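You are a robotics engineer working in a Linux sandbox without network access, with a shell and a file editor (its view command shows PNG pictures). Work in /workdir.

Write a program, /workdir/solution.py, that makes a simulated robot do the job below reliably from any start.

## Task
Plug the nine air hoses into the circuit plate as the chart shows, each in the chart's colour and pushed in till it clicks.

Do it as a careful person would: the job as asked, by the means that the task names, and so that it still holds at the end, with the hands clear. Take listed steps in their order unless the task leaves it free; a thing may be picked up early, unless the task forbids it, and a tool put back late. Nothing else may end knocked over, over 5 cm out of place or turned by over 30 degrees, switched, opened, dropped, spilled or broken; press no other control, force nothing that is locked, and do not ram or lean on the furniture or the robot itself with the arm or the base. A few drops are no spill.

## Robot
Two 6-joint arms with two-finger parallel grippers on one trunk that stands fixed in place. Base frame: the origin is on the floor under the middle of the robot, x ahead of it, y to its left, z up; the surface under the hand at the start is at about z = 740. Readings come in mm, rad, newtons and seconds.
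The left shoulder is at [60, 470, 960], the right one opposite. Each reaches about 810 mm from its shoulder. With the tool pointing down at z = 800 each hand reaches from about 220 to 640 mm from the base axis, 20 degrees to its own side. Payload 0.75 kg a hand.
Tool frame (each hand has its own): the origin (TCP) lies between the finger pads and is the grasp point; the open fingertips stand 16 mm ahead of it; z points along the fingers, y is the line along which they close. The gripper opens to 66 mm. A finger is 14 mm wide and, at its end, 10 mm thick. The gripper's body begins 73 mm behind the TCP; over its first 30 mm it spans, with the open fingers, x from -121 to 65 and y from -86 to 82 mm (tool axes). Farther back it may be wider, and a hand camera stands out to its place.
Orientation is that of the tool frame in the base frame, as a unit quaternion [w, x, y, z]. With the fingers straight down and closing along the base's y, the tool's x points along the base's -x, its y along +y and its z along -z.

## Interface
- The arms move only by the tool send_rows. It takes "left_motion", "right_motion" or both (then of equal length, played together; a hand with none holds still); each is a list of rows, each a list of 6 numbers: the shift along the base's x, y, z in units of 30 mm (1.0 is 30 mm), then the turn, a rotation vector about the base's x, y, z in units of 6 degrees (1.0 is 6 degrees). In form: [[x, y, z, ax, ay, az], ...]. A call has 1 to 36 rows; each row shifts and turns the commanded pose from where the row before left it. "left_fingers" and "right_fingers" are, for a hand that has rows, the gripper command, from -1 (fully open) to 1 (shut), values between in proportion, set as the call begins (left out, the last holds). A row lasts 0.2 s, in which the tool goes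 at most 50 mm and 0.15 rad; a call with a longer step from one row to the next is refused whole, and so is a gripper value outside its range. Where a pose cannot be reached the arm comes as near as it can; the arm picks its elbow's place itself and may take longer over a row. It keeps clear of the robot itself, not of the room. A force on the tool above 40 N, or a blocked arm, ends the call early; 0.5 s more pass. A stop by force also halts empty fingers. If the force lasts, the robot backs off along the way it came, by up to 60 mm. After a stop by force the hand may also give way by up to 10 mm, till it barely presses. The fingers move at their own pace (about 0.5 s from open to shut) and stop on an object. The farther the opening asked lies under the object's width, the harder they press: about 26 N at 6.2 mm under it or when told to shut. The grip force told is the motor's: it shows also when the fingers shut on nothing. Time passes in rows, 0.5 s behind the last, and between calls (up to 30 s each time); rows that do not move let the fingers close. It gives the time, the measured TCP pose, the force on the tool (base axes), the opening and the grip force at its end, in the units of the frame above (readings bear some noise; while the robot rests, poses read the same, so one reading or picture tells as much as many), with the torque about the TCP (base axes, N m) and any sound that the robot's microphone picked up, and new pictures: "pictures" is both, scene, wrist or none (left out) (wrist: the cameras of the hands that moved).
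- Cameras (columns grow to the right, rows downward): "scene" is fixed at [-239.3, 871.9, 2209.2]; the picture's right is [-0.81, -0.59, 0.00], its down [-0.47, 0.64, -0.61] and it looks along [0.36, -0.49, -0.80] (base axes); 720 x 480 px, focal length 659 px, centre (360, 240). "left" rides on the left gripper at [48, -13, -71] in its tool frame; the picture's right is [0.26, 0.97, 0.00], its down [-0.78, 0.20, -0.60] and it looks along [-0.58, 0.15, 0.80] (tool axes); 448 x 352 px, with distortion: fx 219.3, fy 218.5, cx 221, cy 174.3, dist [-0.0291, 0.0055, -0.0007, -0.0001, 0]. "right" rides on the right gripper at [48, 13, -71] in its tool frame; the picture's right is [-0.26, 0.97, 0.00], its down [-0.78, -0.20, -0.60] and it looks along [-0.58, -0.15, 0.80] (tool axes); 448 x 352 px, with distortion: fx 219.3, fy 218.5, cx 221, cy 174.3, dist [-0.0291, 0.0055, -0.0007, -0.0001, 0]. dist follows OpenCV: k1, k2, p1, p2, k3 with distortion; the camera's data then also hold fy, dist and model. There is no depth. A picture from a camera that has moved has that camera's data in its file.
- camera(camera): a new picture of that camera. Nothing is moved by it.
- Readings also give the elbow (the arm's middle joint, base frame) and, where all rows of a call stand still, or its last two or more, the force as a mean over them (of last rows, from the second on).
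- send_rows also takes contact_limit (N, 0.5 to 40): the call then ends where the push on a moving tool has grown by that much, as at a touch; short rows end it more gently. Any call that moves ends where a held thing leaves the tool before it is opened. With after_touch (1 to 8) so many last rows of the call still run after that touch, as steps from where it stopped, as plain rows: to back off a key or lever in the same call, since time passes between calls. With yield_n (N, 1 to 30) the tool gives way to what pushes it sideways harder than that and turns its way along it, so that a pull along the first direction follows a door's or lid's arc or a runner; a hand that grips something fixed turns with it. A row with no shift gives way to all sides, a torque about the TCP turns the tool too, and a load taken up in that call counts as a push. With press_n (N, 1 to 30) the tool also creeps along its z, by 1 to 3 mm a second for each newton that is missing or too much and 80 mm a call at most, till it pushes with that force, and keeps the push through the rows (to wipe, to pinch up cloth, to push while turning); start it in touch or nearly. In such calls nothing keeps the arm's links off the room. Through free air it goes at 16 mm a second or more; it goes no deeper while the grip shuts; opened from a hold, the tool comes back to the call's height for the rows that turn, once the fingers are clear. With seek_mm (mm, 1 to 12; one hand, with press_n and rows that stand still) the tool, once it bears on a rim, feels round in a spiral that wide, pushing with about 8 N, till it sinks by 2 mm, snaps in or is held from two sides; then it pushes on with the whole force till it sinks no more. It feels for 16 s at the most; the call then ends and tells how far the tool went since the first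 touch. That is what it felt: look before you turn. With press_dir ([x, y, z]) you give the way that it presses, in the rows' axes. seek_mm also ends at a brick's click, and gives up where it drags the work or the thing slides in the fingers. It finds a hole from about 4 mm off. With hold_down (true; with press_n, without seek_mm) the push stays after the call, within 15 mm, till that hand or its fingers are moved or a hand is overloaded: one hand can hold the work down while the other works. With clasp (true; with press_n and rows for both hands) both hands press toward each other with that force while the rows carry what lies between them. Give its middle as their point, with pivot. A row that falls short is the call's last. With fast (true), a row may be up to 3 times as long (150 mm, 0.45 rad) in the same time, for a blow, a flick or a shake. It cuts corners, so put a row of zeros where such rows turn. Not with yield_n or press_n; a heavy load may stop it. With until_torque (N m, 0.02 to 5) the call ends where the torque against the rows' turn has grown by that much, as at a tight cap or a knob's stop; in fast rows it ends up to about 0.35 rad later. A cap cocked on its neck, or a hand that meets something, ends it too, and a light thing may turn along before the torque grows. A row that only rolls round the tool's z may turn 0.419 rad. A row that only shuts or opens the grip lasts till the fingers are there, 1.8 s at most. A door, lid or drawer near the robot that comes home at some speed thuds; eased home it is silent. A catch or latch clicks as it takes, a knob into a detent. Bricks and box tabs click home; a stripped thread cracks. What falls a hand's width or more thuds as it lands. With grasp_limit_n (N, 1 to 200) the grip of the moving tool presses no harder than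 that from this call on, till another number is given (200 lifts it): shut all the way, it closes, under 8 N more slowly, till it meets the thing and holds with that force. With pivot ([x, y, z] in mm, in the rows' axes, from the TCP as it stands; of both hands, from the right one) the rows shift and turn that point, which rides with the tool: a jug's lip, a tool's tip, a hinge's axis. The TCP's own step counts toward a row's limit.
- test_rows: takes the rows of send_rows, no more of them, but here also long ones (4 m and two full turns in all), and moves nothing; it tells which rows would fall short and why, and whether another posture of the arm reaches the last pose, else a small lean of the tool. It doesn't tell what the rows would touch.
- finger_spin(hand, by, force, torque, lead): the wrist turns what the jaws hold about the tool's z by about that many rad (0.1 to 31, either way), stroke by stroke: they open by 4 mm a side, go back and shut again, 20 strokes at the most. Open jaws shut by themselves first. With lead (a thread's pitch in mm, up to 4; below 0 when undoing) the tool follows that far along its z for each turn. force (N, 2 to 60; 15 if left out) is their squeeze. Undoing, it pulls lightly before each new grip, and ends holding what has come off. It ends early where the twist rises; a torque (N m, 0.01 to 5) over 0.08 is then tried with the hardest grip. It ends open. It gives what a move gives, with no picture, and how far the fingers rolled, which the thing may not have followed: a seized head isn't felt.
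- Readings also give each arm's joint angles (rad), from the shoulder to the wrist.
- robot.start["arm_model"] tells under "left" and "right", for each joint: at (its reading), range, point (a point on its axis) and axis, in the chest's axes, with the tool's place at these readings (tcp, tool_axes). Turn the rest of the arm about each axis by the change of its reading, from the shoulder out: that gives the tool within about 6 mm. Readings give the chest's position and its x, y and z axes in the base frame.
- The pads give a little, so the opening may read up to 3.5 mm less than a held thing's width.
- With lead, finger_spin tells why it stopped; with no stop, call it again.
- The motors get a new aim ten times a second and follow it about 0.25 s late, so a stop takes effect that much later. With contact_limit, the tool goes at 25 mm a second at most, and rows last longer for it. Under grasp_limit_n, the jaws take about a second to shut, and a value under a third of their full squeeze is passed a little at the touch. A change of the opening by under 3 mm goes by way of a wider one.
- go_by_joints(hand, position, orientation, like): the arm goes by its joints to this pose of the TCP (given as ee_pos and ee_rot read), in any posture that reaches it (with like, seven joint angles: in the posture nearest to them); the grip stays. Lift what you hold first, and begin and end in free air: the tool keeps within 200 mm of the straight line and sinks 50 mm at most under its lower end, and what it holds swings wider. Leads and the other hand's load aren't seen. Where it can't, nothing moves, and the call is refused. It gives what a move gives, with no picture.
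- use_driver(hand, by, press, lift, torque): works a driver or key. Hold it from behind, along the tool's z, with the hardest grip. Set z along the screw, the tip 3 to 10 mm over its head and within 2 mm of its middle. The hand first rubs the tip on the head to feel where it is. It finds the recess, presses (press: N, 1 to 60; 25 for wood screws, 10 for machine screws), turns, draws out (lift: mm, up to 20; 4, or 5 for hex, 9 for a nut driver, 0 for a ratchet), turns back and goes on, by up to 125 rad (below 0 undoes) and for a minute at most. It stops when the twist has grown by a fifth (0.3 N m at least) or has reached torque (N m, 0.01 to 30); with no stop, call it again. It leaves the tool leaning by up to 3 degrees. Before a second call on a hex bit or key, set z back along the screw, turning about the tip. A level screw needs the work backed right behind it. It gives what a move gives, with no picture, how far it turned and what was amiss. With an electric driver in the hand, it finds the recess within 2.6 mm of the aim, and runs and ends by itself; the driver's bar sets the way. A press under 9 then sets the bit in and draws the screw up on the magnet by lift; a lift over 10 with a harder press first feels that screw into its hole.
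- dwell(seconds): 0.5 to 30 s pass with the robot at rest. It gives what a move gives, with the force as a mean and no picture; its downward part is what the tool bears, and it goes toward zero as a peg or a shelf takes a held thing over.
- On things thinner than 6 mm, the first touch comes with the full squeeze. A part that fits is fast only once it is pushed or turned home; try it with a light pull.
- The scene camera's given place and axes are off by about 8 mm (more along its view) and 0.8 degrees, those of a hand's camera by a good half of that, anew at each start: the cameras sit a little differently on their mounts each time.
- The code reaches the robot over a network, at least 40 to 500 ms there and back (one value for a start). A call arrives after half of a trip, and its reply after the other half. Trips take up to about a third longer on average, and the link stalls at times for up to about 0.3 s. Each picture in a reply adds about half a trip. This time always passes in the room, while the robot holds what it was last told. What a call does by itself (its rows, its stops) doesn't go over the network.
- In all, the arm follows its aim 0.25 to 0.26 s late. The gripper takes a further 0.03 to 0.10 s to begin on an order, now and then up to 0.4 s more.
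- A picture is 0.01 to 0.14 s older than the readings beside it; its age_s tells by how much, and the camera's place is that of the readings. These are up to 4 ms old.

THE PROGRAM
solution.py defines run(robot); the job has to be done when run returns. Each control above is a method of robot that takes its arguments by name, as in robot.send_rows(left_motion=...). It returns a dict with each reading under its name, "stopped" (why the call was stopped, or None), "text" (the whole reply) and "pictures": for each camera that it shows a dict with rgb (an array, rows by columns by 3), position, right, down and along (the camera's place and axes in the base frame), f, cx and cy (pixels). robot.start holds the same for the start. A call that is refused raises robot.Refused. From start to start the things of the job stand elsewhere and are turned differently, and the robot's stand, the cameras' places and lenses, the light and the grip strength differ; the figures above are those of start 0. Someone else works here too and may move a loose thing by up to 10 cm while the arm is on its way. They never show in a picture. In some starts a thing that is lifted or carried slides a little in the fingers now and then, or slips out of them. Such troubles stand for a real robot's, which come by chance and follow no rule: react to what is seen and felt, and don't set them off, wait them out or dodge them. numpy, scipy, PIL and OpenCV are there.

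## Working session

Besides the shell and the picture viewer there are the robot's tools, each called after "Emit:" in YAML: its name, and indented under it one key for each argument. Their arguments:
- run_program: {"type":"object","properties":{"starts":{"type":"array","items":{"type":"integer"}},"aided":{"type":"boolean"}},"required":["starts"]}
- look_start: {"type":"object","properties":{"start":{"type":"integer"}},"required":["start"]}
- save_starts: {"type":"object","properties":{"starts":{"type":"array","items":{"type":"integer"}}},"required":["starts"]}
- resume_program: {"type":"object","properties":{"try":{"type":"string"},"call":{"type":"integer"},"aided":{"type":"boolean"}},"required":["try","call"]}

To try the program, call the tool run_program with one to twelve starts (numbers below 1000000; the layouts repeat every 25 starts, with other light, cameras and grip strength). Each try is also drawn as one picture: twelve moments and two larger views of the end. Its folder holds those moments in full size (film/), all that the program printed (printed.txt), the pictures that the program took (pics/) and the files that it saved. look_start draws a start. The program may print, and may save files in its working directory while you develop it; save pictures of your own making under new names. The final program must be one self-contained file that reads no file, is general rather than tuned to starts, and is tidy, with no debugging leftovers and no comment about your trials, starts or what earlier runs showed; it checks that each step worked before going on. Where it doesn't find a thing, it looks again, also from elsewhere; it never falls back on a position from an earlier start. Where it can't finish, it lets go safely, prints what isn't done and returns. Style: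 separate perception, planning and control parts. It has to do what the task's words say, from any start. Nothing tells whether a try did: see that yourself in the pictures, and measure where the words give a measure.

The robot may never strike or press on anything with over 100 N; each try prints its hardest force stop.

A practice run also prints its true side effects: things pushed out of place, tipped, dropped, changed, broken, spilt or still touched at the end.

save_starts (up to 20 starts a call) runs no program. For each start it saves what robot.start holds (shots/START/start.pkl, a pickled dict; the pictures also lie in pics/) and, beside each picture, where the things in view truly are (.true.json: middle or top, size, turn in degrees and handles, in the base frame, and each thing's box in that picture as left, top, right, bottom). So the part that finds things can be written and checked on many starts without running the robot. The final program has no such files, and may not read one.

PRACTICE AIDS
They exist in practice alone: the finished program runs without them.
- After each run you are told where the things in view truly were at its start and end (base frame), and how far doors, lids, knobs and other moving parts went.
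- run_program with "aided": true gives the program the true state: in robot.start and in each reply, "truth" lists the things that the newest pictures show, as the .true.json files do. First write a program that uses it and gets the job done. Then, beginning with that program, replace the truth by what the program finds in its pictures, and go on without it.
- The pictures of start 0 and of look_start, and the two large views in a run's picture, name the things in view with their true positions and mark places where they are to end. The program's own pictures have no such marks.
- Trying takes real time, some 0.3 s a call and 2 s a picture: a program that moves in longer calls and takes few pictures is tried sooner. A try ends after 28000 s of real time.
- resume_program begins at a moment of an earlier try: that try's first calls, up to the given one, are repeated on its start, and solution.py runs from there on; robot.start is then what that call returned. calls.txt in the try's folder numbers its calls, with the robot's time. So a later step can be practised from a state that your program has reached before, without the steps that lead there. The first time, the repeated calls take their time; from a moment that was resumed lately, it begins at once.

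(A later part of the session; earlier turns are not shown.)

```bash
cd /workdir; sed -n 280,545p src/f_job.py; cat dev/x7.py dev/rec.py dev/mk.sh dev/lg.sh
```

```text
            for _ in range(4):
                self.glide({taker: stand_off(goal(), stage)})
                before, plug = plug, sight()
                if norm(plug.centre - before.centre) < calm:
                    break
                rig.wait(1.0)
        rig.settle(taker, goal(), 1.5, 3)
        self.close(taker, grasp_target(plug, grip))
        if not self.anchors():
            self.glide({handover.holder: rig.pose(handover.holder).shifted(-45 * UP)})

    def let_go(self, hand, opening=RELEASE_OPENING):
        self.rig.fingers(hand, opening)
        self.grips[hand] = None
        self.withdraw(hand)

    def pass_on(self, hand, site):
        """With both hands on the hose, leave it hanging from the other one."""
        holder = OTHER[hand]
        handover = chosen(plan_handover(self.scene, self.colour, holder, self.grips[holder], self.grips[hand], site),
                          'pass the hose on')
        self.travel({hand: [handover.taking], holder: [shifted_posture(holder, handover.holding, -40 * UP)]})
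        self.require_hold(holder)
        self.let_go(hand, FULL_OPENING)

    def put_down(self):
        """Let go of the hose in hand; one that is in no port is laid on the table beside the plate."""
        holders = self.holders()
        for hand in holders[1:]:
            self.let_go(hand)
        if holders and not self.anchors():
            hand = holders[0]
            plug = Plug(np.r_[self.scene.plate.p[:2] + [-40, 300 * SIDE[hand]], TABLE_Z + 30], [-1, 0, 0])
            pose = pose_around(plug, AIR_GRIP, 0)
            self.travel({hand: postures_near(hand, pose.shifted([80, 0, HOSE_LENGTH[self.colour]]))})
            self.glide({hand: pose})
        for hand in holders[:1]:
            self.let_go(hand)

    # ---- plugging in ----

    def bring_first(self, hand, ports):
        """Bring a hand's plug over the first port, and the other end near it."""
        other = OTHER[hand]
        way, waiting = chosen(plan_first_plug(self.scene, self.colour, hand, ports, self.grips), f'reach {ports[0]}')
        self.travel({hand: [way.over(100)], other: [shifted_posture(other, waiting, 55 * UP)]})
        self.require_hold(hand, other)
        self.glide({hand: forward(hand, way.over(45)), other: forward(other, waiting)})
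        return way

    def bring_second(self, hand, name):
        way = chosen(cheapest(ways_to(self.scene, hand, name, self.grips[hand])), f'reach {name}')
        self.travel({hand: [way.over(60)]}, 90.0)
        return way

    def tip(self, hand):
        return self.rig.pose(hand).to_world(self.grips[hand].tip)

    def plug_in(self, way):
        """Guide the plug to its port by the camera, feel for the hole and push till it clicks."""
        rig, hand, port, search = self.rig, way.hand, way.port, HoleSearch(way.azimuth)

        def aim(height):
            return pose_around(plug_over(port + search.best(), height), self.grips[hand], way.azimuth)

        for attempt in range(9):
            if attempt % 3 == 0:
                self.glide({hand: aim(18)}, 60.0)
                self.require_hold(hand)
                picture = rig.look(hand)
                fit = fit_for_plugging(self.inspect_grip(hand, picture))
                port, _ = rig.calibration.port_as_seen(picture, way.name, self.seated)
                note('held', P(self.grips[hand]), 'port', _, port - way.port)
                if not fit:
                    raise Trouble('the plug has shifted in the fingers')
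            for height in (9, 4, 4):
                if rig.nudge(hand, rig.pose(hand).step_to(aim(height)))['stopped']:
                    raise self.setback(hand, f'the way to {way.name} is blocked')
                if height < 9 and norm((aim(height).p - rig.pose(hand).p)[:2]) < 1.3:
                    break
            note('above', (self.tip(hand) - port) @ about_z(way.azimuth), 'for', search.best() @ about_z(way.azimuth))
            rig.heard('snap')
            rig.exert(hand, aim(-1.5).p - rig.pose(hand).p, [-2 * UP])
            landing = self.tip(hand) - port
            note('landing', landing @ about_z(way.azimuth))
            if self.seat(hand, port):
                note('SEATED', way.name, hand, attempt, landing @ about_z(way.azimuth), (self.tip(hand) - port) @ about_z(way.azimuth))
                self.seated.add(way.name)
                rig.exert(hand, 0 * UP, [0 * UP])
                return
            search.missed(landing)
        raise self.setback(hand, f'the plug does not click into {way.name}')

    def seat(self, hand, port):
        """Push the plug home, or else draw it out again. True if the port has taken it."""
        for fresh_grip in (False, True):
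            if fresh_grip:
                self.rig.exert(hand, 0 * UP, [0 * UP])
                self.rig.fingers(hand, RELEASE_OPENING)
                self.rig.fingers(hand, 0)
            if self.push_home(hand, port):
                return True
            if self.draw_out(hand, port):
                return False
        raise self.setback(hand, 'the plug is stuck in its port without a click')

    def work(self, hand, shift, force, stuck):
        """Push or pull a plug along its pin; a stuck one is rocked to and fro meanwhile."""
        outward = unit((self.tip(hand) - SHOULDER[hand]) * [1, 1, 0])
        self.rig.exert(hand, shift * UP, [force * UP + sway * outward for sway in ((-6, 6, 0) if stuck else (0,))])
        self.require_hold(hand)

    def push_home(self, hand, port):
        """Push ever harder while the pin sinks into the port. True at the click, False if it bears on the rim."""
        stuck = False
        for force in (5, 8, 11, 13, 15, 17, 17):
            before, rocked = self.tip(hand)[2], stuck
            self.work(hand, -2.0, -force, stuck)
            offset = self.tip(hand) - port
            note('push', force, offset)
            if self.rig.heard('snap'):
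                return True
            stuck = before - self.tip(hand)[2] < 0.7
            if rocked and stuck and offset[2] > -2.5 or offset[2] < -PIN_LENGTH - 4 or norm(offset[:2]) > 7:
                break
        return False

    def draw_out(self, hand, port):
        """Lift a plug that has not clicked clear of its port. False if the port holds it fast."""
        for force in (3, 6, 9, 12, 12):
            self.work(hand, 6.0 if force == 3 else 3.0, force, force > 6)
            if self.tip(hand)[2] > port[2] + 4:
                return True
        return False


# =============================================================================
# Control: the job
# =============================================================================

class Job:
    """Works through the chart, choosing each step from what the hands hold and which ports are done."""

    ROUNDS = 3
    STEPS_PER_HOSE = 24
    TROUBLES_PER_HOLD = 4       # after so many, the hose is put down and taken afresh

    def __init__(self, robot):
        self.skills = Skills(Rig(robot))
        self.roles = {}

    def run(self):
        if any(self.attempt(self.prepare) for _ in range(3)):
            for _ in range(self.ROUNDS):
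                for colour, ports in self.unfinished():
                    self.connect(colour, ports)
                self.attempt(self.skills.review)
                if not self.unfinished():
                    break
        self.attempt(self.skills.regroup)
        for colour, ports in self.unfinished():
            print(f'Not done: the {colour} hose from {ports[0]} to {ports[1]}.')
        if not self.unfinished():
            print('All nine hoses are plugged in.')

    def unfinished(self):
        """The hoses still to do, those with one end in a port first."""
        hoses = [(colour, tuple(ports)) for colour, *ports in CHART if not self.skills.seated.issuperset(ports)]
        return sorted(hoses, key=lambda hose: self.skills.seated.isdisjoint(hose[1]))

    def attempt(self, action):
        try:
            action()
        except (Trouble, self.skills.rig.robot.Refused) as trouble:
            print(f'Setback: {trouble}')
            return False
        return True

    def prepare(self):
        skills = self.skills
        for hand in HANDS:
            skills.rig.go_by_joints(hand, min(rest_postures(skills.scene, hand), key=strain))
        for hand in HANDS:
            skills.survey(hand)

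    def connect(self, colour, ports):
        """Plug in one hose, or leave it safely."""
        skills, troubles = self.skills, 0
        skills.begin(colour, ports)
        for _ in range(self.STEPS_PER_HOSE):
            if not self.attempt(self.step):
                troubles += 1
                self.attempt(skills.regroup)
                if troubles % self.TROUBLES_PER_HOLD == 0:
                    self.attempt(skills.put_down)
                    self.roles.pop(ports, None)
            if skills.seated.issuperset(ports) or troubles == 3 * self.TROUBLES_PER_HOLD:
                break
        if not self.attempt(skills.put_down):
            for hand in skills.holders():
                self.attempt(lambda: skills.let_go(hand))

    def step(self):
        """Do the next thing for the hose in hand."""
        skills = self.skills
        if skills.anchors():
            self.step_to_second_port()
        else:
            self.step_to_first_port()

    def step_to_first_port(self):
        skills = self.skills
        colour, ports, scene, grips, holders = skills.colour, skills.ports, skills.scene, skills.grips, skills.holders()
        if ports not in self.roles:
            self.roles[ports] = chosen(plan_roles(scene, colour, ports), f'reach {ports[0]} and {ports[1]}')
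        (first, name), (second, last) = self.roles[ports]
        site = (scene.port(name) + scene.port(last)) / 2
        wanted = {hand: AIR_GRIP if hand in (first, second) else NECK_GRIP for hand in HANDS}
        amiss = [hand for hand in holders
                 if not (by_the_neck(grips[hand]) if wanted[hand] is NECK_GRIP else fit_for_plugging(grips[hand]))]
        if not holders:
            self.fetch()
        elif len(holders) == 1:
            hand = holders[0]
            skills.hand_over(chosen(plan_handover(scene, colour, hand, grips[hand], wanted[OTHER[hand]], site), 'hand over'))
        elif amiss:
            skills.pass_on(amiss[0], site)
        else:
            skills.plug_in(skills.bring_first(first, (name, last)))
            skills.let_go(first)

    def step_to_second_port(self):
        skills = self.skills
        colour, scene, grips, holders = skills.colour, skills.scene, skills.grips, skills.holders()
        anchor, = skills.anchors()
        name, = set(skills.ports) - {anchor}
        necks = [hand for hand in holders if by_the_neck(grips[hand])]
        ready = [hand for hand in holders if fit_for_plugging(grips[hand])]
        if not holders:
            skills.retrieve(scene.port(anchor), {hand: cheapest(ways_to(scene, hand, name, AIR_GRIP))[0] for hand in HANDS})
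        elif len(holders) == 2:
            skills.let_go(OTHER[(ready or necks or holders)[0]])
        elif ready:
            skills.plug_in(skills.bring_second(ready[0], name))
            skills.let_go(ready[0])
        else:
            hand = holders[0]
            skills.hand_over(chosen(plan_anchored_handover(scene, colour, hand, grips[hand], anchor), 'change grips'))

    def fetch(self):
        """Get a hose in hand: one that has fallen on the plate, or else one from the table."""
        skills = self.skills
        middle, fallen = skills.scene.plate.to_world([40, 0, 0]), skills.dropped_at
        skills.dropped_at = None
        if fallen is not None and abs(fallen[1] - middle[1]) < 220:
            skills.retrieve(np.r_[fallen[:2], middle[2]], dict.fromkeys(HANDS, 0))
            return
        found = skills.find_hose()
        if found:
            skills.pick(*found)
        else:
            skills.retrieve(middle, dict.fromkeys(HANDS, 0))


def run(robot):
    Job(robot).run()
E6=np.array([1,1,1,57,57,57])
def P(pl): return f'{pl.centre.round(1)} ax{pl.axis.round(2)*1} q{pl.quality:.2f} ang {np.degrees(np.arctan2(pl.axis[0],pl.axis[2])):.1f}'
def _wrap(cls,name,after=None):
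    f=getattr(cls,name)
    def g(self,*a,**k):
        note('>>',name,*[x for x in a if isinstance(x,(str,tuple))]); r=f(self,*a,**k)
        if after: after(self,a,r)
        return r
    setattr(cls,name,g)
for _n in ('survey','pick','hand_over','let_go','pass_on','bring_first','bring_second','plug_in','regroup','retrieve','review','begin'): _wrap(Skills,_n)
_wrap(Skills,'close',lambda s,a,r: note('expected',P(a[1].carried(s.rig.pose(a[0]).inverse())),'got',P(s.grips[a[0]])))
_wrap(Skills,'find_hose',lambda s,a,r: r and note(P(r[0]),r[1],np.degrees(grip_angle(r[2])),r[0].doubtful))
_wrap(Rig,'settle',lambda s,a,r: note('left',s.pose(a[0]).step_to(a[1])*E6))
def save(job,name):
    sk=job.skills; checkpoint(sk.rig,name,state={k:v for k,v in sk.__dict__.items() if k not in('rig','random')},roles=job.roles)
def reload(robot,path):
    d=restore(path); job=Job(robot); job.skills.rig=d['rig']; job.skills.__dict__.update(d['state']); job.roles=d['roles']; d['rig'].__dict__.setdefault('adrift',set()); return job
class Enough(Exception): pass
_step=Job.step
def _step2(self):
    save(self,str(REC.n)); _step(self)
Job.step=_step2
_print=print; _count=[0]
def print(*a):
    note('TROUBLE' if 'Setback' in a[0] else 'PRINT',*a); _print(REC.n,a[0][:80]); _count[0]+='Setback' in a[0]
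    if _count[0]>MAXT: raise Enough()
def go(robot):
    try:
        if RESUME:
            job=reload(robot,RESUME); job.prepare=lambda: None
            if ONE: job.connect(job.skills.colour,job.skills.ports); save(job,str(REC.n)); return
        else: job=Job(robot)
        job.run(); save(job,str(REC.n))
    except Enough: pass
def run(robot): harness(go,robot)

# ---------------- development only ----------------
import pickle, traceback, time, copy
np.set_printoptions(precision=2, suppress=True, linewidth=200)
D=np.radians
class Rec:
    def __init__(s,robot): s.r=robot; s.start=robot.start; s.Refused=robot.Refused; s.n=0; s.f=open('log.txt','w'); s.pics=[]; s.moves=[]; s.t0=time.time(); s.last=dict(robot.start)
    def __getattr__(s,name):
        def call(**k):
            o=getattr(s.r,name)(**k); s.n+=1; s.last.update(o)
            ex={a:b for a,b in o.items() if a not in('stopped','text','t','pictures','truth','chest position','chest axes','stops so far') and not a.startswith(('left_','right_')) and 'joints allow' not in a}
            if name=='camera': s.f.write(f'{s.n} camera {k}\n')
            else:
                hs=[h for h in HANDS if h+'_motion' in k or k.get('hand')==h]
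                s.f.write(f"{s.n} {name} t={o.get('t')} "+' '.join(f"{h} n={len(k.get(h+'_motion',[]))} p={o[h+'_ee_pos']} F={o[h+'_ft_force']} w={o[h+'_width']}" for h in hs)+f" {({a:b for a,b in k.items() if not a.endswith('motion') and a!='pictures'}) or ''} {(o.get('stopped') or '')[:110]} {({a:b for a,b in ex.items() if not a.startswith('stopped')}) or ''}\n")
            s.f.flush(); return o
        return call
def note(*a):
    REC.f.write('   # '+' '.join(str(x.round(2) if isinstance(x,np.ndarray) else round(x,2) if isinstance(x,float) else x) for x in a)+'\n'); REC.f.flush()
_look=Rig.look
def _look2(self,hand):
    p=_look(self,hand); REC.pics.append((REC.n,p,{h:self.pose(h) for h in HANDS})); return p
Rig.look=_look2
_send=Rig.send
def _send2(self,commands,*a,**k):
    o=_send(self,commands,*a,**k)
    for h in commands: REC.moves.append((REC.n,h,commands[h][-1],{x:y for x,y in o.items() if x.startswith(h) or x=='stopped'},k))
    return o
Rig.send=_send2
def plain(o):
    if isinstance(o,Picture): return {'__cls':'Picture',**{k:plain(v) for k,v in o.__dict__.items() if k not in('colours','brightness','brass','_purity')},'_purity':{}}
    if type(o).__name__ in globals() and hasattr(o,'__dict__') and not isinstance(o,(Rec,np.ndarray)): return {'__cls':type(o).__name__,**{k:plain(v) for k,v in o.__dict__.items() if k not in('robot','rig')}}
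    if isinstance(o,dict): return {k:plain(v) for k,v in o.items()}
    if isinstance(o,(list,tuple)): return type(o)(plain(v) for v in o)
    return o
def unplain(o):
    if isinstance(o,dict):
        d={k:unplain(v) for k,v in o.items() if k!='__cls'}
        if '__cls' not in o: return d
        x=object.__new__(globals()[o['__cls']]); x.__dict__.update(d); return x
    if isinstance(o,(list,tuple)): return type(o)(unplain(v) for v in o)
    return o
def checkpoint(rig,name,**extra):
    note('CHECKPOINT',name,REC.n); pickle.dump(plain(dict(rig=rig,**extra)),open(f'cp_{name}.pkl','wb'))
def restore(path):
    d=unplain(pickle.load(open('/workdir/runs/'+path,'rb'))); d['rig'].robot=REC; return d
def harness(fn,robot):
    global REC
    REC=Rec(robot)
    try: fn(REC)
    except Exception: note(traceback.format_exc()); __import__("builtins").print(traceback.format_exc()[-600:])
    finally:
        pickle.dump(plain(REC.pics),open('pics.pkl','wb')); pickle.dump(plain(REC.moves),open('moves.pkl','wb')); note('real',time.time()-REC.t0)
#!/bin/bash
cd /workdir; (cat src/[a-z]_*.py dev/rec.py dev/$1.py; echo "RESUME=None;ONE=False;MAXT=12"; echo "$2") > solution.py; python3 -m py_compile solution.py
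#!/bin/bash
# brief log
grep -E "${2:-TROUBLE|SEATED|Traceback|Error|stopped|reach|heard.: .(pop|thud)|real}" /workdir/runs/$1/log.txt | cut -c1-${3:-170}
```

```bash
cd /workdir; for s in 51 55 68 73 57 58 60 75; do echo "=== $s"; grep -nE "TROUBLE|SEATED|Traceback|'pop|thud|>> begin" runs/023_start$s/log.txt | cut -c1-120 | awk '{printf "%s | ", $0} END {print ""}' | sed -e 's/   # //g' -e 's/\[[^]]*\]//g' | cut -c1-2300; done; ls runs/023_start51 | head -80 | tr '\n' ' '; ls runs/023_start51/film
```

```text
=== 51
27:>> begin red ('A2', 'C1') | 93:SEATED C1 left 0   | 115:SEATED A2 right 0   | 121:>> begin red ('B2', 'C2') | 184:SEATED B2 right 0   | 208:SEATED C2 left 0   | 214:>> begin red ('V2', 'B1') | 279:SEATED V2 left 0   | 323:SEATED B1 right 2   | 329:>> begin red ('V4', 'A1') | 354:TROUBLE Setback: no way found to lift the hose | 437:SEATED A1 left 3   | 461:SEATED V4 right 0   | 467:>> begin yellow ('S2', 'V14') | 533:SEATED V14 right 0   | 557:SEATED S2 left 0   | 563:>> begin blue ('P1', 'S1') | 627:SEATED P1 right 0   | 652:SEATED S1 left 0   | 658:>> begin blue ('P2', 'V1') | 683:TROUBLE Setback: no way found to lift the hose | 768:SEATED P2 right 1   | 831:SEATED V1 right 0   | 837:>> begin yellow ('R2', 'V12') | 936:SEATED R2 right 0   | 985:SEATED V12 right 0   | 991:>> begin blue ('P3', 'R1') | 1106:SEATED R1 right 1   | 1164:SEATED P3 right 1   | 
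=== 55
27:>> begin red ('A2', 'C1') | 95:SEATED C1 left 0   | 117:SEATED A2 right 0   | 123:>> begin red ('B2', 'C2') | 190:SEATED B2 right 0   | 215:SEATED C2 left 0   | 221:>> begin red ('V2', 'B1') | 285:SEATED V2 left 0   | 307:SEATED B1 right 0   | 313:>> begin red ('V4', 'A1') | 337:TROUBLE Setback: no way found to lift the hose | 432:SEATED A1 left 4   | 456:SEATED V4 right 0   | 462:>> begin yellow ('S2', 'V14') | 531:SEATED V14 right 0   | 555:SEATED S2 left 0   | 561:>> begin blue ('P1', 'S1') | 628:SEATED P1 right 0   | 650:SEATED S1 left 0   | 656:>> begin blue ('P2', 'V1') | 759:SEATED P2 right 0   | 863:SEATED V1 right 3   | 869:>> begin yellow ('R2', 'V12') | 966:SEATED R2 right 0   | 1016:SEATED V12 right 0   | 1022:>> begin blue ('P3', 'R1') | 1112:SEATED R1 right 0   | 1161:SEATED P3 right 0   | 
=== 68
27:>> begin red ('A2', 'C1') | 117:SEATED C1 left 0   | 166:SEATED A2 left 0   | 172:>> begin red ('B2', 'C2') | 217:TROUBLE Setback: the fingers have missed the plug | 265:SEATED C2 right 0   | 290:SEATED B2 left 0   | 296:>> begin red ('V2', 'B1') | 362:SEATED V2 left 0   | 384:SEATED B1 right 0   | 390:>> begin red ('V4', 'A1') | 459:SEATED V4 right 0   | 484:SEATED A1 left 0   | 490:>> begin yellow ('S2', 'V14') | 558:SEATED S2 left 0   | 582:SEATED V14 right 0   | 588:>> begin blue ('P1', 'S1') | 654:SEATED P1 right 0   | 678:SEATED S1 left 0   | 684:>> begin blue ('P2', 'V1') | 710:TROUBLE Setback: no way found to lift the hose | 752:SEATED P2 left 0   | 776:SEATED V1 right 0   | 782:>> begin yellow ('R2', 'V12') | 834:TROUBLE Setback: the fingers have missed the plug | 908:SEATED V12 right 0   | 959:SEATED R2 right 0   | 965:>> begin blue ('P3', 'R1') | 1031:SEATED P3 left 0   | 1055:SEATED R1 right 0   | 
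=== 73
27:>> begin red ('A2', 'C1') | 90:SEATED C1 left 0   | 114:SEATED A2 right 0   | 120:>> begin red ('B2', 'C2') | 184:SEATED B2 right 0   | 208:SEATED C2 left 0   | 214:>> begin red ('V2', 'B1') | 240:TROUBLE Setback: no way found to lift the hose | 286:SEATED V2 left 0   | 322:SEATED B1 right 1   | 328:>> begin red ('V4', 'A1') | 443:SEATED A1 left 1   | 504:SEATED V4 right 2   | 510:>> begin yellow ('S2', 'V14') | 594:SEATED S2 left 1   | 619:SEATED V14 right 0   | 625:>> begin blue ('P1', 'S1') | 690:SEATED P1 right 0   | 715:SEATED S1 left 0   | 721:>> begin blue ('P2', 'V1') | 811:SEATED P2 right 0   | 862:SEATED V1 right 0   | 868:>> begin yellow ('R2', 'V12') | 969:SEATED R2 right 0   | 1028:SEATED V12 right 1   | 1034:>> begin blue ('P3', 'R1') | 1136:SEATED R1 right 0   | 1187:SEATED P3 right 0   | 
=== 57
27:>> begin red ('A2', 'C1') | 100:SEATED A2 right 0   | 125:SEATED C1 left 0   | 131:>> begin red ('B2', 'C2') | 196:SEATED C2 right 0   | 232:SEATED B2 left 1   | 238:>> begin red ('V2', 'B1') | 264:TROUBLE Setback: no way found to lift the hose | 309:SEATED V2 left 0   | 333:SEATED B1 right 0   | 339:>> begin red ('V4', 'A1') | 367:TROUBLE Setback: no way found to lift the hose | 412:SEATED A1 left 0   | 436:SEATED V4 right 0   | 442:>> begin yellow ('S2', 'V14') | 513:SEATED S2 left 0   | 538:SEATED V14 right 0   | 544:>> begin blue ('P1', 'S1') | 609:SEATED P1 right 0   | 631:SEATED S1 left 0   | 637:>> begin blue ('P2', 'V1') | 730:SEATED P2 right 0   | 742:TROUBLE Setback: the right arm cannot reach  | 748:TROUBLE Setback: a move has failed: stopped in row 13 (right hand): the force on the tool passed its limit at 4 | 794:SEATED V1 right 0   | 800:>> begin yellow ('R2', 'V12') | 893:SEATED V12 right 0   | 925:TROUBLE Setback: a move has failed: stopped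 in row 8 (left hand): the force on the tool passed its limit at 40  | 931:TROUBLE Setback: a move has failed: stopped in row 8 (left hand): the force on the tool passed its limit at 40  | 939:TROUBLE Setback: the plug has shifted in the fingers | 946:TROUBLE Setback: a move has failed: stopped in row 2 (left hand): the force on the tool passed its limit at 40  | 952:TROUBLE Setback: a move has failed: stopped in row 7 (left hand): the force on the tool passed its limit at 40  | 958:TROUBLE Setback: a move has failed: stopped in row 8 (left hand): the force on the tool passed its limit at 40  | 964:TROUBLE Setback: a move has failed: stopped in row 7 (left hand): the force on the tool passed its limit at 40  | 
=== 58
27:>> begin red ('A2', 'C1') | 91:SEATED A2 right 0   | 126:SEATED C1 left 1   | 132:>> begin red ('B2', 'C2') | 198:SEATED C2 right 0   | 247:SEATED B2 right 0   | 253:>> begin red ('V2', 'B1') | 277:TROUBLE Setback: no way found to lift the hose | 318:SEATED V2 right 0   | 377:SEATED B1 right 1   | 383:>> begin red ('V4', 'A1') | 516:SEATED A1 left 0   | 529:TROUBLE Setback: the plug has shifted in the fingers | 654:SEATED V4 right 3   | 660:>> begin yellow ('S2', 'V14') | 727:SEATED S2 left 0   | 760:SEATED V14 right 1   | 766:>> begin blue ('P1', 'S1') | 828:SEATED P1 right 0   | 852:SEATED S1 left 0   | 858:>> begin blue ('P2', 'V1') | 922:SEATED P2 left 0   | 945:SEATED V1 right 0   | 951:>> begin yellow ('R2', 'V12') | 1046:SEATED V12 right 0   | 1124:SEATED R2 right 0   | 1130:>> begin blue ('P3', 'R1') | 1232:SEATED P3 right 1   | 1246:TROUBLE Setback: a move has failed: the way is out of reach | 1261:TROUBLE Setback: a move has failed: the way is out of reach | 1274:TROUBLE Setback: the right arm cannot reach  | 1288:TROUBLE Setback: a move has failed: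 the way is out of reach | 1298:751 send_rows t=1781.7 left n=17 p= F= w=25.7   {'heard': 'thud'} | 1337:TROUBLE Setback: no way found to take the loose blue hose | 1378:TROUBLE Setback: no way found to take the loose blue hose | 1419:TROUBLE Setback: no way found to take the loose blue hose | 1460:TROUBLE Setback: no way found to take the loose blue hose | 1501:TROUBLE Setback: no way found to take the loose blue hose | 
=== 60
27:>> begin red ('A2', 'C1') | 91:SEATED A2 right 0   | 116:SEATED C1 left 0   | 122:>> begin red ('B2', 'C2') | 189:SEATED C2 right 0   | 211:SEATED B2 left 0   | 217:>> begin red ('V2', 'B1') | 243:TROUBLE Setback: no way found to lift the hose | 268:TROUBLE Setback: the fingers have missed the plug | 317:SEATED V2 left 0   | 350:SEATED B1 right 1   | 356:>> begin red ('V4', 'A1') | 386:TROUBLE Setback: no way found to lift the hose | 433:SEATED A1 left 0   | 457:SEATED V4 right 0   | 463:>> begin yellow ('S2', 'V14') | 534:SEATED S2 left 0   | 559:SEATED V14 right 0   | 565:>> begin blue ('P1', 'S1') | 629:SEATED P1 right 0   | 651:SEATED S1 left 0   | 657:>> begin blue ('P2', 'V1') | 747:SEATED P2 right 0   | 795:SEATED V1 right 0   | 801:>> begin yellow ('R2', 'V12') | 918:SEATED V12 right 2   | 954:TROUBLE Setback: a move has failed: stopped in row 8 (left hand): the force on the tool passed its limit at 40  | 960:TROUBLE Setback: a move has failed: stopped in row 8 (left hand): the force on the tool passed its limit at 40  | 968:567 send_rows t=1177.6 right n=7 p= F= w=12.4   {'heard': 'pop'} | 1022:SEATED R2 right 3   | 1028:>> begin blue ('P3', 'R1') | 1033:TROUBLE Setback: a move has failed: stopped in row 6 (left hand): the force on the tool passed its limit at 40 | 1040:TROUBLE Setback: a move has failed: stopped in row 4 (left hand):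 the force on the tool passed its limit at 40 | 1043:611 send_rows t=1270.3 left n=22 p= F= w=65.7 {'left_fingers': -1.0} stopped | 1045:TROUBLE Setback: a move has failed: stopped in row 6 (left hand): the force on the tool passed its limit at 40 | 1050:616 send_rows t=1283.3 left n=17 p= F= w=65.7   {'heard': 'thud'} | 1141:SEATED P3 right 0   | 1154:TROUBLE Setback: a move has failed: the way is out of reach | 1212:SEATED R1 right 1   | 1231:>> begin blue ('P1', 'S1') | 1273:TROUBLE Setback: no way found to take the loose blue hose | 1317:TROUBLE Setback: no way found to take the loose blue hose | 
=== 75
27:>> begin red ('A2', 'C1') | 91:SEATED C1 left 0   | 115:SEATED A2 right 0   | 121:>> begin red ('B2', 'C2') | 182:SEATED B2 right 0   | 204:SEATED C2 left 0   | 210:>> begin red ('V2', 'B1') | 284:SEATED V2 left 1   | 318:SEATED B1 right 1   | 324:>> begin red ('V4', 'A1') | 349:TROUBLE Setback: no way found to lift the hose | 396:SEATED A1 left 0   | 409:TROUBLE Setback: the plug has shifted in the fingers | 433:SEATED V4 right 0   | 439:>> begin yellow ('S2', 'V14') | 539:SEATED S2 left 0   | 575:SEATED V14 right 1   | 581:>> begin blue ('P1', 'S1') | 645:SEATED P1 right 0   | 671:SEATED S1 left 0   | 677:>> begin blue ('P2', 'V1') | 774:SEATED P2 right 0   | 788:TROUBLE Setback: a move has failed: the way is out of reach | 883:TROUBLE Setback: the plug has shifted in the fingers | 1065:TROUBLE Setback: the plug has shifted in the fingers | 1131:SEATED V1 right 0   | 1137:>> begin yellow ('R2', 'V12') | 1250:SEATED V12 right 1   | 1258:726 send_rows t=1363.2 left n=13 p= F= w=3.2  stopped in row 13 (left hand):  | 1260:TROUBLE Setback: a move has failed: stopped in row 13 (left hand): the force on the tool passed its limit at 4 | 1309:SEATED R2 right 0   | 1315:>>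 begin blue ('P3', 'R1') | 1406:SEATED R1 right 0   | 1454:SEATED P3 right 0   | 1473:>> begin blue ('P1', 'S1') | 1517:TROUBLE Setback: the fingers have missed the plug | 1581:TROUBLE Setback: the fingers have missed the plug | 1644:TROUBLE Setback: the fingers have missed the plug | 1708:TROUBLE Setback: the fingers have missed the plug | 1756:TROUBLE Setback: no way found to take the loose blue hose | 
calls.txt cp_102.pkl cp_115.pkl cp_128.pkl cp_141.pkl cp_153.pkl cp_168.pkl cp_193.pkl cp_210.pkl cp_222.pkl cp_24.pkl cp_259.pkl cp_272.pkl cp_287.pkl cp_299.pkl cp_313.pkl cp_326.pkl cp_340.pkl cp_351.pkl cp_365.pkl cp_379.pkl cp_38.pkl cp_396.pkl cp_410.pkl cp_414.pkl cp_425.pkl cp_446.pkl cp_468.pkl cp_471.pkl cp_484.pkl cp_49.pkl cp_498.pkl cp_511.pkl cp_515.pkl cp_526.pkl cp_543.pkl cp_553.pkl cp_556.pkl cp_570.pkl cp_591.pkl cp_606.pkl cp_610.pkl cp_622.pkl cp_64.pkl cp_644.pkl cp_654.pkl cp_657.pkl cp_689.pkl cp_76.pkl cp_90.pkl film film.png log.txt moves.pkl pics pics.pkl printed.txt solution.py 00_0s.png
01_57s.png
02_98s.png
03_154s.png
04_221s.png
05_348s.png
06_480s.png
07_704s.png
08_828s.png
09_1024s.png
10_1198s.png
11_1426s.png
```

View /workdir/runs/023_start51/film.png

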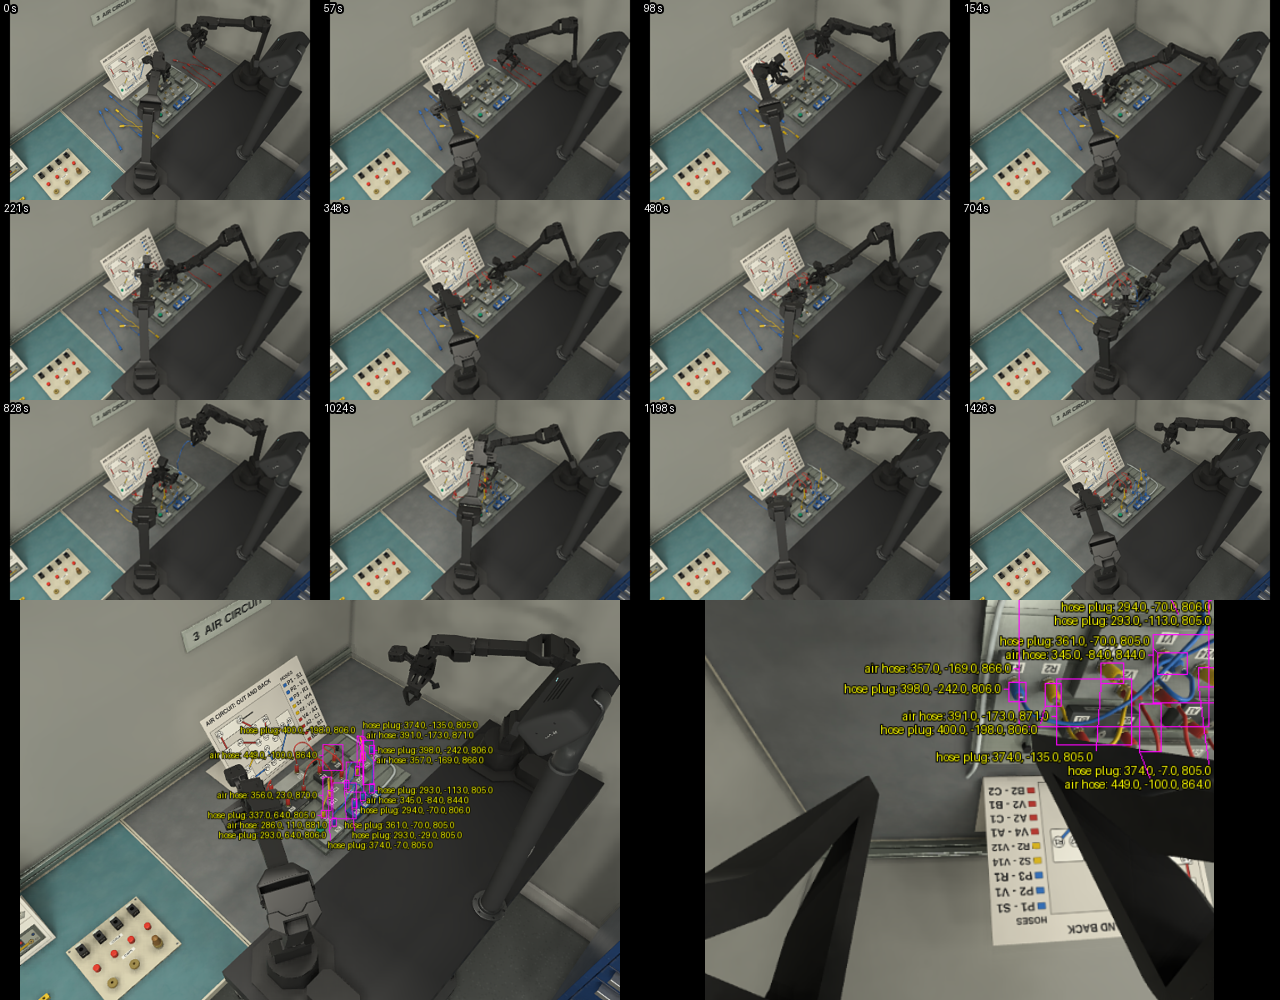

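```bash
cd /workdir; sed -n 862,966p runs/023_start57/log.txt | cut -c1-190
```

```text
   # hanging [ 428.3 -131.7  999.3] ax[-0.01 -0.51 -0.86] q0.92 ang -179.4
501 send_rows t=1143.0 left n=6 p=[423.3, -112.6, 1034.4] F=[-6.2, 8.6, -1.0] w=66.4   {'hardest press of base, trunk or arm so far': '50 N'}
502 camera {'camera': 'left'}
   # hanging [ 427.  -133.1 1000.6] ax[-0.03 -0.49 -0.87] q0.92 ang -178.3
   # >> settle left
503 send_rows t=1145.9 left n=2 p=[423.8, -116.8, 1037.7] F=[-5.1, 7.0, -0.2] w=66.4   {'hardest press of base, trunk or arm so far': '50 N'}
504 send_rows t=1147.7 left n=2 p=[422.4, -118.2, 1036.4] F=[-4.2, 6.0, -0.5] w=66.4   {'hardest press of base, trunk or arm so far': '50 N'}
505 send_rows t=1149.8 left n=4 p=[421.9, -118.3, 1036.1] F=[4.8, -4.2, -2.5] w=66.4   {'hardest press of base, trunk or arm so far': '50 N'}
   # left [-0.02  0.04  2.24 -0.27 -0.21 -0.24]
   # >> close left
506 send_rows t=1152.0 left n=3 p=[421.7, -118.5, 1039.1] F=[6.5, -9.7, 0.0] w=2.5 {'left_fingers': 1.0}  {'hardest press of base, trunk or arm so far': '50 N'}
   # expected [33.2  0.3 28.6] ax[ 0.81 -0.    0.59] q0.00 ang 54.2 got [30.2 -0.4 27.7] ax[ 0.81 -0.    0.59] q0.00 ang 53.7
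507 send_rows t=1154.5 right n=6 p=[421.1, -183.0, 1119.0] F=[9.0, 5.7, 3.9] w=12.5   {'hardest press of base, trunk or arm so far': '50 N'}
   # CHECKPOINT 507 507
   # >> bring_first right ('V12', 'R2')
508 send_rows t=1160.0 left n=14 p=[445.3, -125.4, 950.4] F=[-5.9, 10.9, -1.2] w=2.5 right n=14 p=[420.7, -190.5, 920.8] F=[0.7, 0.7, 2.7] w=12.5   {'hardest press of base, trunk or arm so f
509 send_rows t=1162.7 left n=7 p=[442.7, -126.4, 892.3] F=[0.0, -0.1, 2.0] w=2.5 right n=7 p=[421.7, -195.1, 861.9] F=[2.0, 0.1, 3.1] w=12.5   {'hardest press of base, trunk or arm so far':
   # >> plug_in
510 send_rows t=1165.0 right n=5 p=[420.5, -192.7, 843.7] F=[-2.7, -2.0, 2.6] w=12.5   {'hardest press of base, trunk or arm so far': '50 N'}
511 camera {'camera': 'right'}
   # held [ 1.4 -0.   8.5] ax[0.82 0.   0.57] q0.73 ang 55.6 port True [-0.5   0.4  -0.27]
512 send_rows t=1168.3 right n=3 p=[419.7, -189.5, 836.6] F=[1.5, 1.5, 3.6] w=12.5   {'hardest press of base, trunk or arm so far': '50 N'}
513 send_rows t=1170.0 right n=2 p=[420.9, -193.1, 829.7] F=[0.4, 1.3, 2.1] w=12.5   {'hardest press of base, trunk or arm so far': '50 N'}
514 send_rows t=1172.0 right n=3 p=[419.7, -193.1, 828.9] F=[1.9, 2.2, -3.9] w=12.5   {'hardest press of base, trunk or arm so far': '50 N'}
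   # above [-1.32 -0.8   2.48] for [0. 0. 0.]
515 send_rows t=1173.8 right n=3 p=[419.4, -192.3, 823.8] F=[-9.2, -9.0, 8.4] w=12.5   {'hardest press of base, trunk or arm so far': '50 N'}
   # landing [-1.06  0.06 -2.6 ]
516 send_rows t=1175.7 right n=3 p=[419.5, -192.2, 820.7] F=[-10.8, -8.3, 13.6] w=12.5   {'hardest press of base, trunk or arm so far': '50 N'}
   # push 5 [-0.75 -0.43 -5.67]
517 send_rows t=1177.4 right n=2 p=[419.6, -192.4, 817.2] F=[-7.6, -5.1, 16.2] w=12.5   {'heard': 'snap', 'hardest press of base, trunk or arm so far': '50 N'}
   # push 8 [-0.63 -0.45 -9.14]
   # SEATED V12 right 0 [-1.06  0.06 -2.6 ] [-0.77  0.06 -9.14]
518 send_rows t=1179.2 right n=3 p=[419.6, -192.5, 817.4] F=[-5.6, -3.3, 1.3] w=12.5   {'hardest press of base, trunk or arm so far': '50 N'}
   # >> let_go right
519 send_rows t=1181.3 right n=3 p=[420.6, -192.8, 817.9] F=[-1.7, -0.6, 0.5] w=26.7 {'right_fingers': 0.21212121212121215}  {'hardest press of base, trunk or arm so far': '50 N'}
520 send_rows t=1183.9 right n=7 p=[382.3, -224.3, 854.1] F=[3.4, 2.7, -5.4] w=26.7   {'hardest press of base, trunk or arm so far': '50 N'}
521 send_rows t=1187.9 right n=13 p=[381.4, -323.1, 1033.2] F=[1.8, 0.0, -3.4] w=26.7   {'hardest press of base, trunk or arm so far': '50 N'}
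   # CHECKPOINT 521 521
   # >> hand_over
522 send_rows t=1199.3 left n=9 p=[349.8, -177.7, 885.4] F=[0.8, 10.9, -2.4] w=2.5   {'hardest press of base, trunk or arm so far': '50 N'}
523 send_rows t=1206.0 right n=23 p=[330.1, -272.3, 919.9] F=[0.0, 1.0, 2.2] w=66.0 {'right_fingers': -1.0}  {'hardest press of base, trunk or arm so far': '50 N'}
524 camera {'camera': 'right'}
   # hanging [ 361.  -172.1  841. ] ax[ 0.19 -0.3  -0.94] q0.98 ang 168.8
525 send_rows t=1210.8 right n=9 p=[351.1, -201.2, 866.8] F=[-3.9, -5.8, 1.5] w=66.0   {'hardest press of base, trunk or arm so far': '50 N'}
526 camera {'camera': 'right'}
   # hanging [ 360.4 -175.1  842.7] ax[ 0.19 -0.23 -0.95] q0.96 ang 168.8
527 send_rows t=1214.5 right n=5 p=[359.8, -179.0, 854.4] F=[-5.1, -7.3, 1.4] w=66.0   {'hardest press of base, trunk or arm so far': '50 N'}
528 camera {'camera': 'right'}
   # hanging [ 363.  -175.8  844. ] ax[ 0.2  -0.19 -0.96] q0.77 ang 168.4
   # >> settle right
529 send_rows t=1217.6 right n=2 p=[359.6, -174.8, 856.2] F=[-3.4, -2.0, -1.1] w=66.0   {'hardest press of base, trunk or arm so far': '50 N'}
530 send_rows t=1219.2 right n=2 p=[360.7, -174.0, 857.2] F=[2.5, 1.6, -3.1] w=66.0   {'hardest press of base, trunk or arm so far': '50 N'}
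531 send_rows t=1220.9 right n=2 p=[362.1, -177.4, 856.7] F=[3.1, 1.4, -5.4] w=66.0   {'hardest press of base, trunk or arm so far': '50 N'}
   # left [-0.33  1.07  0.26  0.09 -0.71  0.69]
   # >> close right
532 send_rows t=1223.1 right n=3 p=[363.6, -179.2, 857.3] F=[3.4, 1.5, 0.4] w=12.7 {'right_fingers': 1.0}  {'hardest press of base, trunk or arm so far': '50 N'}
533 camera {'camera': 'right'}
   # expected [-0.5  2.  11.3] ax[ 0.81 -0.01  0.59] q0.77 ang 53.7 got [-1.2 -0.4 13.6] ax[0.81 0.02 0.59] q0.75 ang 53.8
   # CHECKPOINT 533 533
   # >> let_go left
534 send_rows t=1226.4 left n=3 p=[357.9, -175.4, 885.4] F=[3.8, -0.2, -1.3] w=25.7 {'left_fingers': 0.21212121212121215}  {'hardest press of base, trunk or arm so far': '50 N'}
535 send_rows t=1229.2 left n=8 p=[330.7, -142.5, 868.3] F=[-1.6, 4.7, -0.2] w=26.8  stopped in row 8 (left hand): the force on the tool passed its limit at 40 N (the readings are from after
536 send_rows t=1231.5 left n=5 p=[360.3, -175.2, 879.5] F=[-5.0, 16.0, 1.0] w=26.5   {'hardest press of base, trunk or arm so far': '50 N'}
   # TROUBLE Setback: a move has failed: stopped in row 8 (left hand): the force on the tool passed its limit at 40 N (the readings are from after the stop); the commanded pose is now the me
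   # >> regroup
537 dwell t=1233.8  {'seconds': 1.0}  {'hardest press of base, trunk or arm so far': '50 N'}
538 send_rows t=1235.7 left n=3 p=[362.4, -175.6, 881.1] F=[-4.5, 10.0, 1.2] w=26.6 {'left_fingers': 0.21212121212121215}  {'hardest press of base, trunk or arm so far': '50 N'}
539 send_rows t=1238.7 left n=8 p=[338.3, -144.0, 874.1] F=[-1.5, 3.0, 0.1] w=26.5  stopped in row 8 (left hand): the force on the tool passed its limit at 40 N (the readings are from after 
540 send_rows t=1241.0 left n=5 p=[364.4, -175.8, 878.9] F=[-4.3, 12.4, 2.1] w=26.2   {'hardest press of base, trunk or arm so far': '50 N'}
   # TROUBLE Setback: a move has failed: stopped in row 8 (left hand): the force on the tool passed its limit at 40 N (the readings are from after the stop); the commanded pose is now the me
   # CHECKPOINT 540 540
   # >> bring_second right R2
541 send_rows t=1245.6 right n=12 p=[434.7, -256.0, 875.6] F=[-4.1, -1.8, 2.0] w=12.1   {'hardest press of base, trunk or arm so far': '50 N'}
   # >> plug_in
542 send_rows t=1248.1 right n=6 p=[438.0, -258.6, 842.4] F=[-3.2, -1.2, 3.9] w=12.1   {'hardest press of base, trunk or arm so far': '50 N'}
543 camera {'camera': 'right'}
   # held [-3.6 -1.4 20.5] ax[1.   0.   0.03] q0.62 ang 88.4 port True [-0.72  0.66 -0.37]
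   # TROUBLE Setback: the plug has shifted in the fingers
   # >> regroup
544 dwell t=1251.7  {'seconds': 1.0}  {'hardest press of base, trunk or arm so far': '50 N'}
545 send_rows t=1253.7 left n=3 p=[368.8, -176.0, 880.8] F=[-0.4, 1.4, 1.2] w=26.4 {'left_fingers': 0.21212121212121215}  {'hardest press of base, trunk or arm so far': '50 N'}
546 send_rows t=1256.7 left n=8 p=[341.4, -142.9, 880.4] F=[11.8, -33.3, -17.9] w=26.4   {'hardest press of base, trunk or arm so far': '50 N'}
547 send_rows t=1258.8 left n=18 p=[341.3, -140.4, 878.8] F=[0.3, -1.7, 0.3] w=26.4  stopped in row 2 (left hand): the force on the tool passed its limit at 40 N (the readings are from after
548 send_rows t=1261.0 left n=4 p=[340.2, -141.7, 879.6] F=[-3.7, 7.3, 1.0] w=26.4   {'hardest press of base, trunk or arm so far': '50 N'}
   # TROUBLE Setback: a move has failed: stopped in row 2 (left hand): the force on the tool passed its limit at 40 N (the readings are from after the stop); the commanded pose is now the me
   # CHECKPOINT 548 548
   # >> hand_over
549 send_rows t=1272.5 right n=16 p=[394.7, -157.5, 876.2] F=[-4.1, -1.2, 3.1] w=12.4   {'hardest press of base, trunk or arm so far': '50 N'}
550 send_rows t=1275.9 left n=13 p=[363.9, -117.8, 897.7] F=[3.2, -2.6, -2.5] w=66.0 {'left_fingers': -1.0} stopped in row 7 (left hand): the force on the tool passed its limit at 40 N (the 
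551 send_rows t=1278.2 left n=5 p=[336.7, -142.9, 873.6] F=[0.0, -0.4, 2.5] w=66.0   {'hardest press of base, trunk or arm so far': '50 N'}
   # TROUBLE Setback: a move has failed: stopped in row 7 (left hand): the force on the tool passed its limit at 40 N (the readings are from after the stop); the commanded pose is now the me
   # >> regroup
552 dwell t=1280.5  {'seconds': 1.0}  {'hardest press of base, trunk or arm so far': '50 N'}
553 send_rows t=1282.4 left n=3 p=[336.3, -142.6, 872.3] F=[0.0, 0.4, 3.1] w=66.0 {'left_fingers': -1.0}  {'hardest press of base, trunk or arm so far': '50 N'}
554 send_rows t=1285.6 left n=8 p=[326.0, -117.5, 875.7] F=[0.4, 0.6, -0.3] w=66.0  stopped in row 8 (left hand): the force on the tool passed its limit at 40 N (the readings are from after 
555 send_rows t=1287.8 left n=5 p=[334.5, -143.1, 867.8] F=[-3.5, 8.0, 2.8] w=66.0   {'hardest press of base, trunk or arm so far': '50 N'}
   # TROUBLE Setback: a move has failed: stopped in row 8 (left hand): the force on the tool passed its limit at 40 N (the readings are from after the stop); the commanded pose is now the me
   # CHECKPOINT 555 555
   # >> hand_over
556 send_rows t=1297.8 right n=4 p=[394.5, -158.4, 875.8] F=[5.6, 1.6, -4.9] w=12.3   {'hardest press of base, trunk or arm so far': '50 N'}
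557 send_rows t=1301.0 left n=13 p=[357.1, -116.5, 895.0] F=[1.0, 1.2, -2.9] w=66.0 {'left_fingers': -1.0} stopped in row 7 (left hand): the force on the tool passed its limit at 40 N (the r
558 send_rows t=1303.5 left n=6 p=[331.8, -146.7, 861.7] F=[0.2, -2.5, 3.1] w=66.0   {'hardest press of base, trunk or arm so far': '50 N'}
   # TROUBLE Setback: a move has failed: stopped in row 7 (left hand): the force on the tool passed its limit at 40 N (the readings are from after the stop); the commanded pose is now the me
   # real 3835.91
```

```bash
cd /workdir; cat dev/lib.py; cat dev/v2.py; cat dev/t20.py
```

```text
import glob,pickle,sys,time,os
for _f in sorted(glob.glob('/workdir/src/[a-z]_*.py')): exec(compile(open(_f).read(),_f,'exec'))
np.set_printoptions(precision=2, suppress=True, linewidth=200)
def pics_of(path):
    L=pickle.load(open(path,'rb')); V=[]
    for i,o in enumerate(L):
        for h in HANDS:
            if h in o.get('pictures',{}) and h+'_ee_pos' in o:
                p=Picture(h,o['pictures'][h],joint_angles(o,h)); p.i=i; p.o=o; V.append(p)
    return V
sys.path.insert(0,"/workdir/dev"); from mont import mont
def drawplug(im,p,plug,col=(0,255,0),S=1):
    pts,_=outline(p,plug); f=lambda P: np.round(((np.clip(p.project(P),-2000,2000)+.5)*S-.5)*8).astype(np.int32)
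    cv2.polylines(im,[f(pts)],True,col,1,cv2.LINE_AA,3); cv2.polylines(im,[f(plug.point(np.array([BARREL_HALF,BARREL_HALF+PIN_LENGTH])))],False,col,1,cv2.LINE_AA,3)
def big(p,S=1): return cv2.resize(p.rgb[...,::-1].copy(),None,fx=S,fy=S,interpolation=cv2.INTER_CUBIC)
def crop(p,plugs,P=None,half=50,S=4):
    im=big(p,S)
    for pl,c in zip(plugs,[(0,255,0),(255,0,255),(255,255,0),(255,255,255)]*9): drawplug(im,p,pl,c,S)
    uv=(p.project(plugs[0].centre if P is None else P)+.5)*S
    return cv2.getRectSubPix(im,(2*half*S,)*2,(float(round(uv[0]))+.5,float(round(uv[1]))+.5))
exec(open('/workdir/dev/rec.py').read().replace('Rig.look=_look2','').replace('Rig.send=_send2',''))
def load(run): return {n:(p,T) for n,p,T in unplain(pickle.load(open(f'/workdir/runs/{run}/pics.pkl','rb')))}
def moves(run): return unplain(pickle.load(open(f'/workdir/runs/{run}/moves.pkl','rb')))
exec(open('/workdir/dev/lib.py').read())
run=sys.argv[1]; P=load(run); ns=[int(a) for a in sys.argv[2:]]
mont([big(P[n][0]) for n in ns],'v/m.png',3,1,True,[str(n) for n in ns])
exec(open('/workdir/dev/lib.py').read())
def desc(w,sc):
    after=sc.with_ports(w.name); ps=[(p,HOLDING,sc) for p in w.inward]+[(p,RELEASE_OPENING,sc if i<2 else after) for i,p in enumerate(w.outward)]
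    hard=min((gaps_to_hand(w.hand,p,o,sc.plugs).min()-7 for p,o,s in ps),default=99) if len(sc.plugs) else 99
    soft=min(gaps_to_hand(w.hand,p,o,s.hoses).min() if len(s.hoses) else 99 for p,o,s in ps)
    return f'{w.hand[0]}:{w.name:3s} az{np.degrees(w.azimuth):4.0f} sh{w.seated[1]:.2f} q4{w.seated[4]:5.2f} h{hard:3.0f} s{soft:3.0f}'
def show(scene,colour,ports):
    t=time.time(); cost,roles=plan_roles(scene,colour,ports); t=time.time()-t
    if not roles: return 999,'none'
    (h,a),(k,b)=roles
    grips={h:AIR_GRIP,OTHER[h]:NECK_GRIP if h==k else AIR_GRIP}
    _,(w,q)=plan_first_plug(scene,colour,h,(a,b),grips); half=scene.with_ports(a); w2=ways_to(half,k,b,AIR_GRIP)[0][1]
    T=forward(OTHER[h],q); s=f'{cost:4.0f} {desc(w,scene)} | {desc(w2,half)} | wait {(T.p-w.port).round()} az{np.degrees(heading(T.R[:,2])):.0f} t{t:.1f}'
    if h==k:
        c,H=plan_anchored_handover(half,colour,OTHER[h],NECK_GRIP,a); s+=f' neck {c:.0f} {(H.place-w.port).round()} az{np.degrees(H.azimuth):.0f}'
    return cost,s
LAY=[(358,-67,-2.7),(418,-70,3),(419,-129,-2.3),(456,-117,1.3),(453,-70,0)]
if __name__=='__main__':
  for x,y,yaw in [LAY[int(i)] for i in sys.argv[1]]:
    scene=Scene(Pose([x,y,792.5],about_z(D(yaw)))); print(x,y)
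    for colour,*ports in [CHART[int(i)] for i in (sys.argv[2] if len(sys.argv)>2 else '012345678')]:
        print(show(scene,colour,ports)[1]); scene=scene.with_ports(*ports)
```

```bash
cd /workdir; export OMP_NUM_THREADS=1 OPENBLAS_NUM_THREADS=1; grep -n "hardest" runs/023_start57/log.txt | head -2 | cut -c1-250; grep -n "camera" runs/023_start57/log.txt | tail -12 | cut -c1-40 | tr '\n' ' '; python3 dev/v2.py 023_start57 511 524 526 528 533 543
```

```text
746:435 send_rows t=956.7 right n=13 p=[186.0, -290.1, 917.1] F=[-0.3, -0.2, 1.0] w=66.2  stopped in row 13 (right hand): the force on the tool passed its limit at 40 N (the readings are from after th {'the right upper arm leant on something, up to 5
747:436 send_rows t=960.2 right n=11 p=[202.5, -246.4, 917.8] F=[-0.6, -2.4, 0.5] w=66.2   {'the right upper arm leant on something, up to 12 N': '', 'hardest press of base, trunk or arm so far': '50 N'}
832:483 camera {'camera': 'right'} 835:485 camera {'camera': 'right'} 844:490 camera {'camera': 'right'} 858:498 camera {'camera': 'left'} 861:500 camera {'camera': 'left'} 864:502 camera {'camera': 'left'} 881:511 camera {'camera': 'right'} 903:524 camera {'camera': 'right'} 906:526 camera {'camera': 'right'} 909:528 camera {'camera': 'right'} 918:533 camera {'camera': 'right'} 937:543 camera {'camera': 'right'} 
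```

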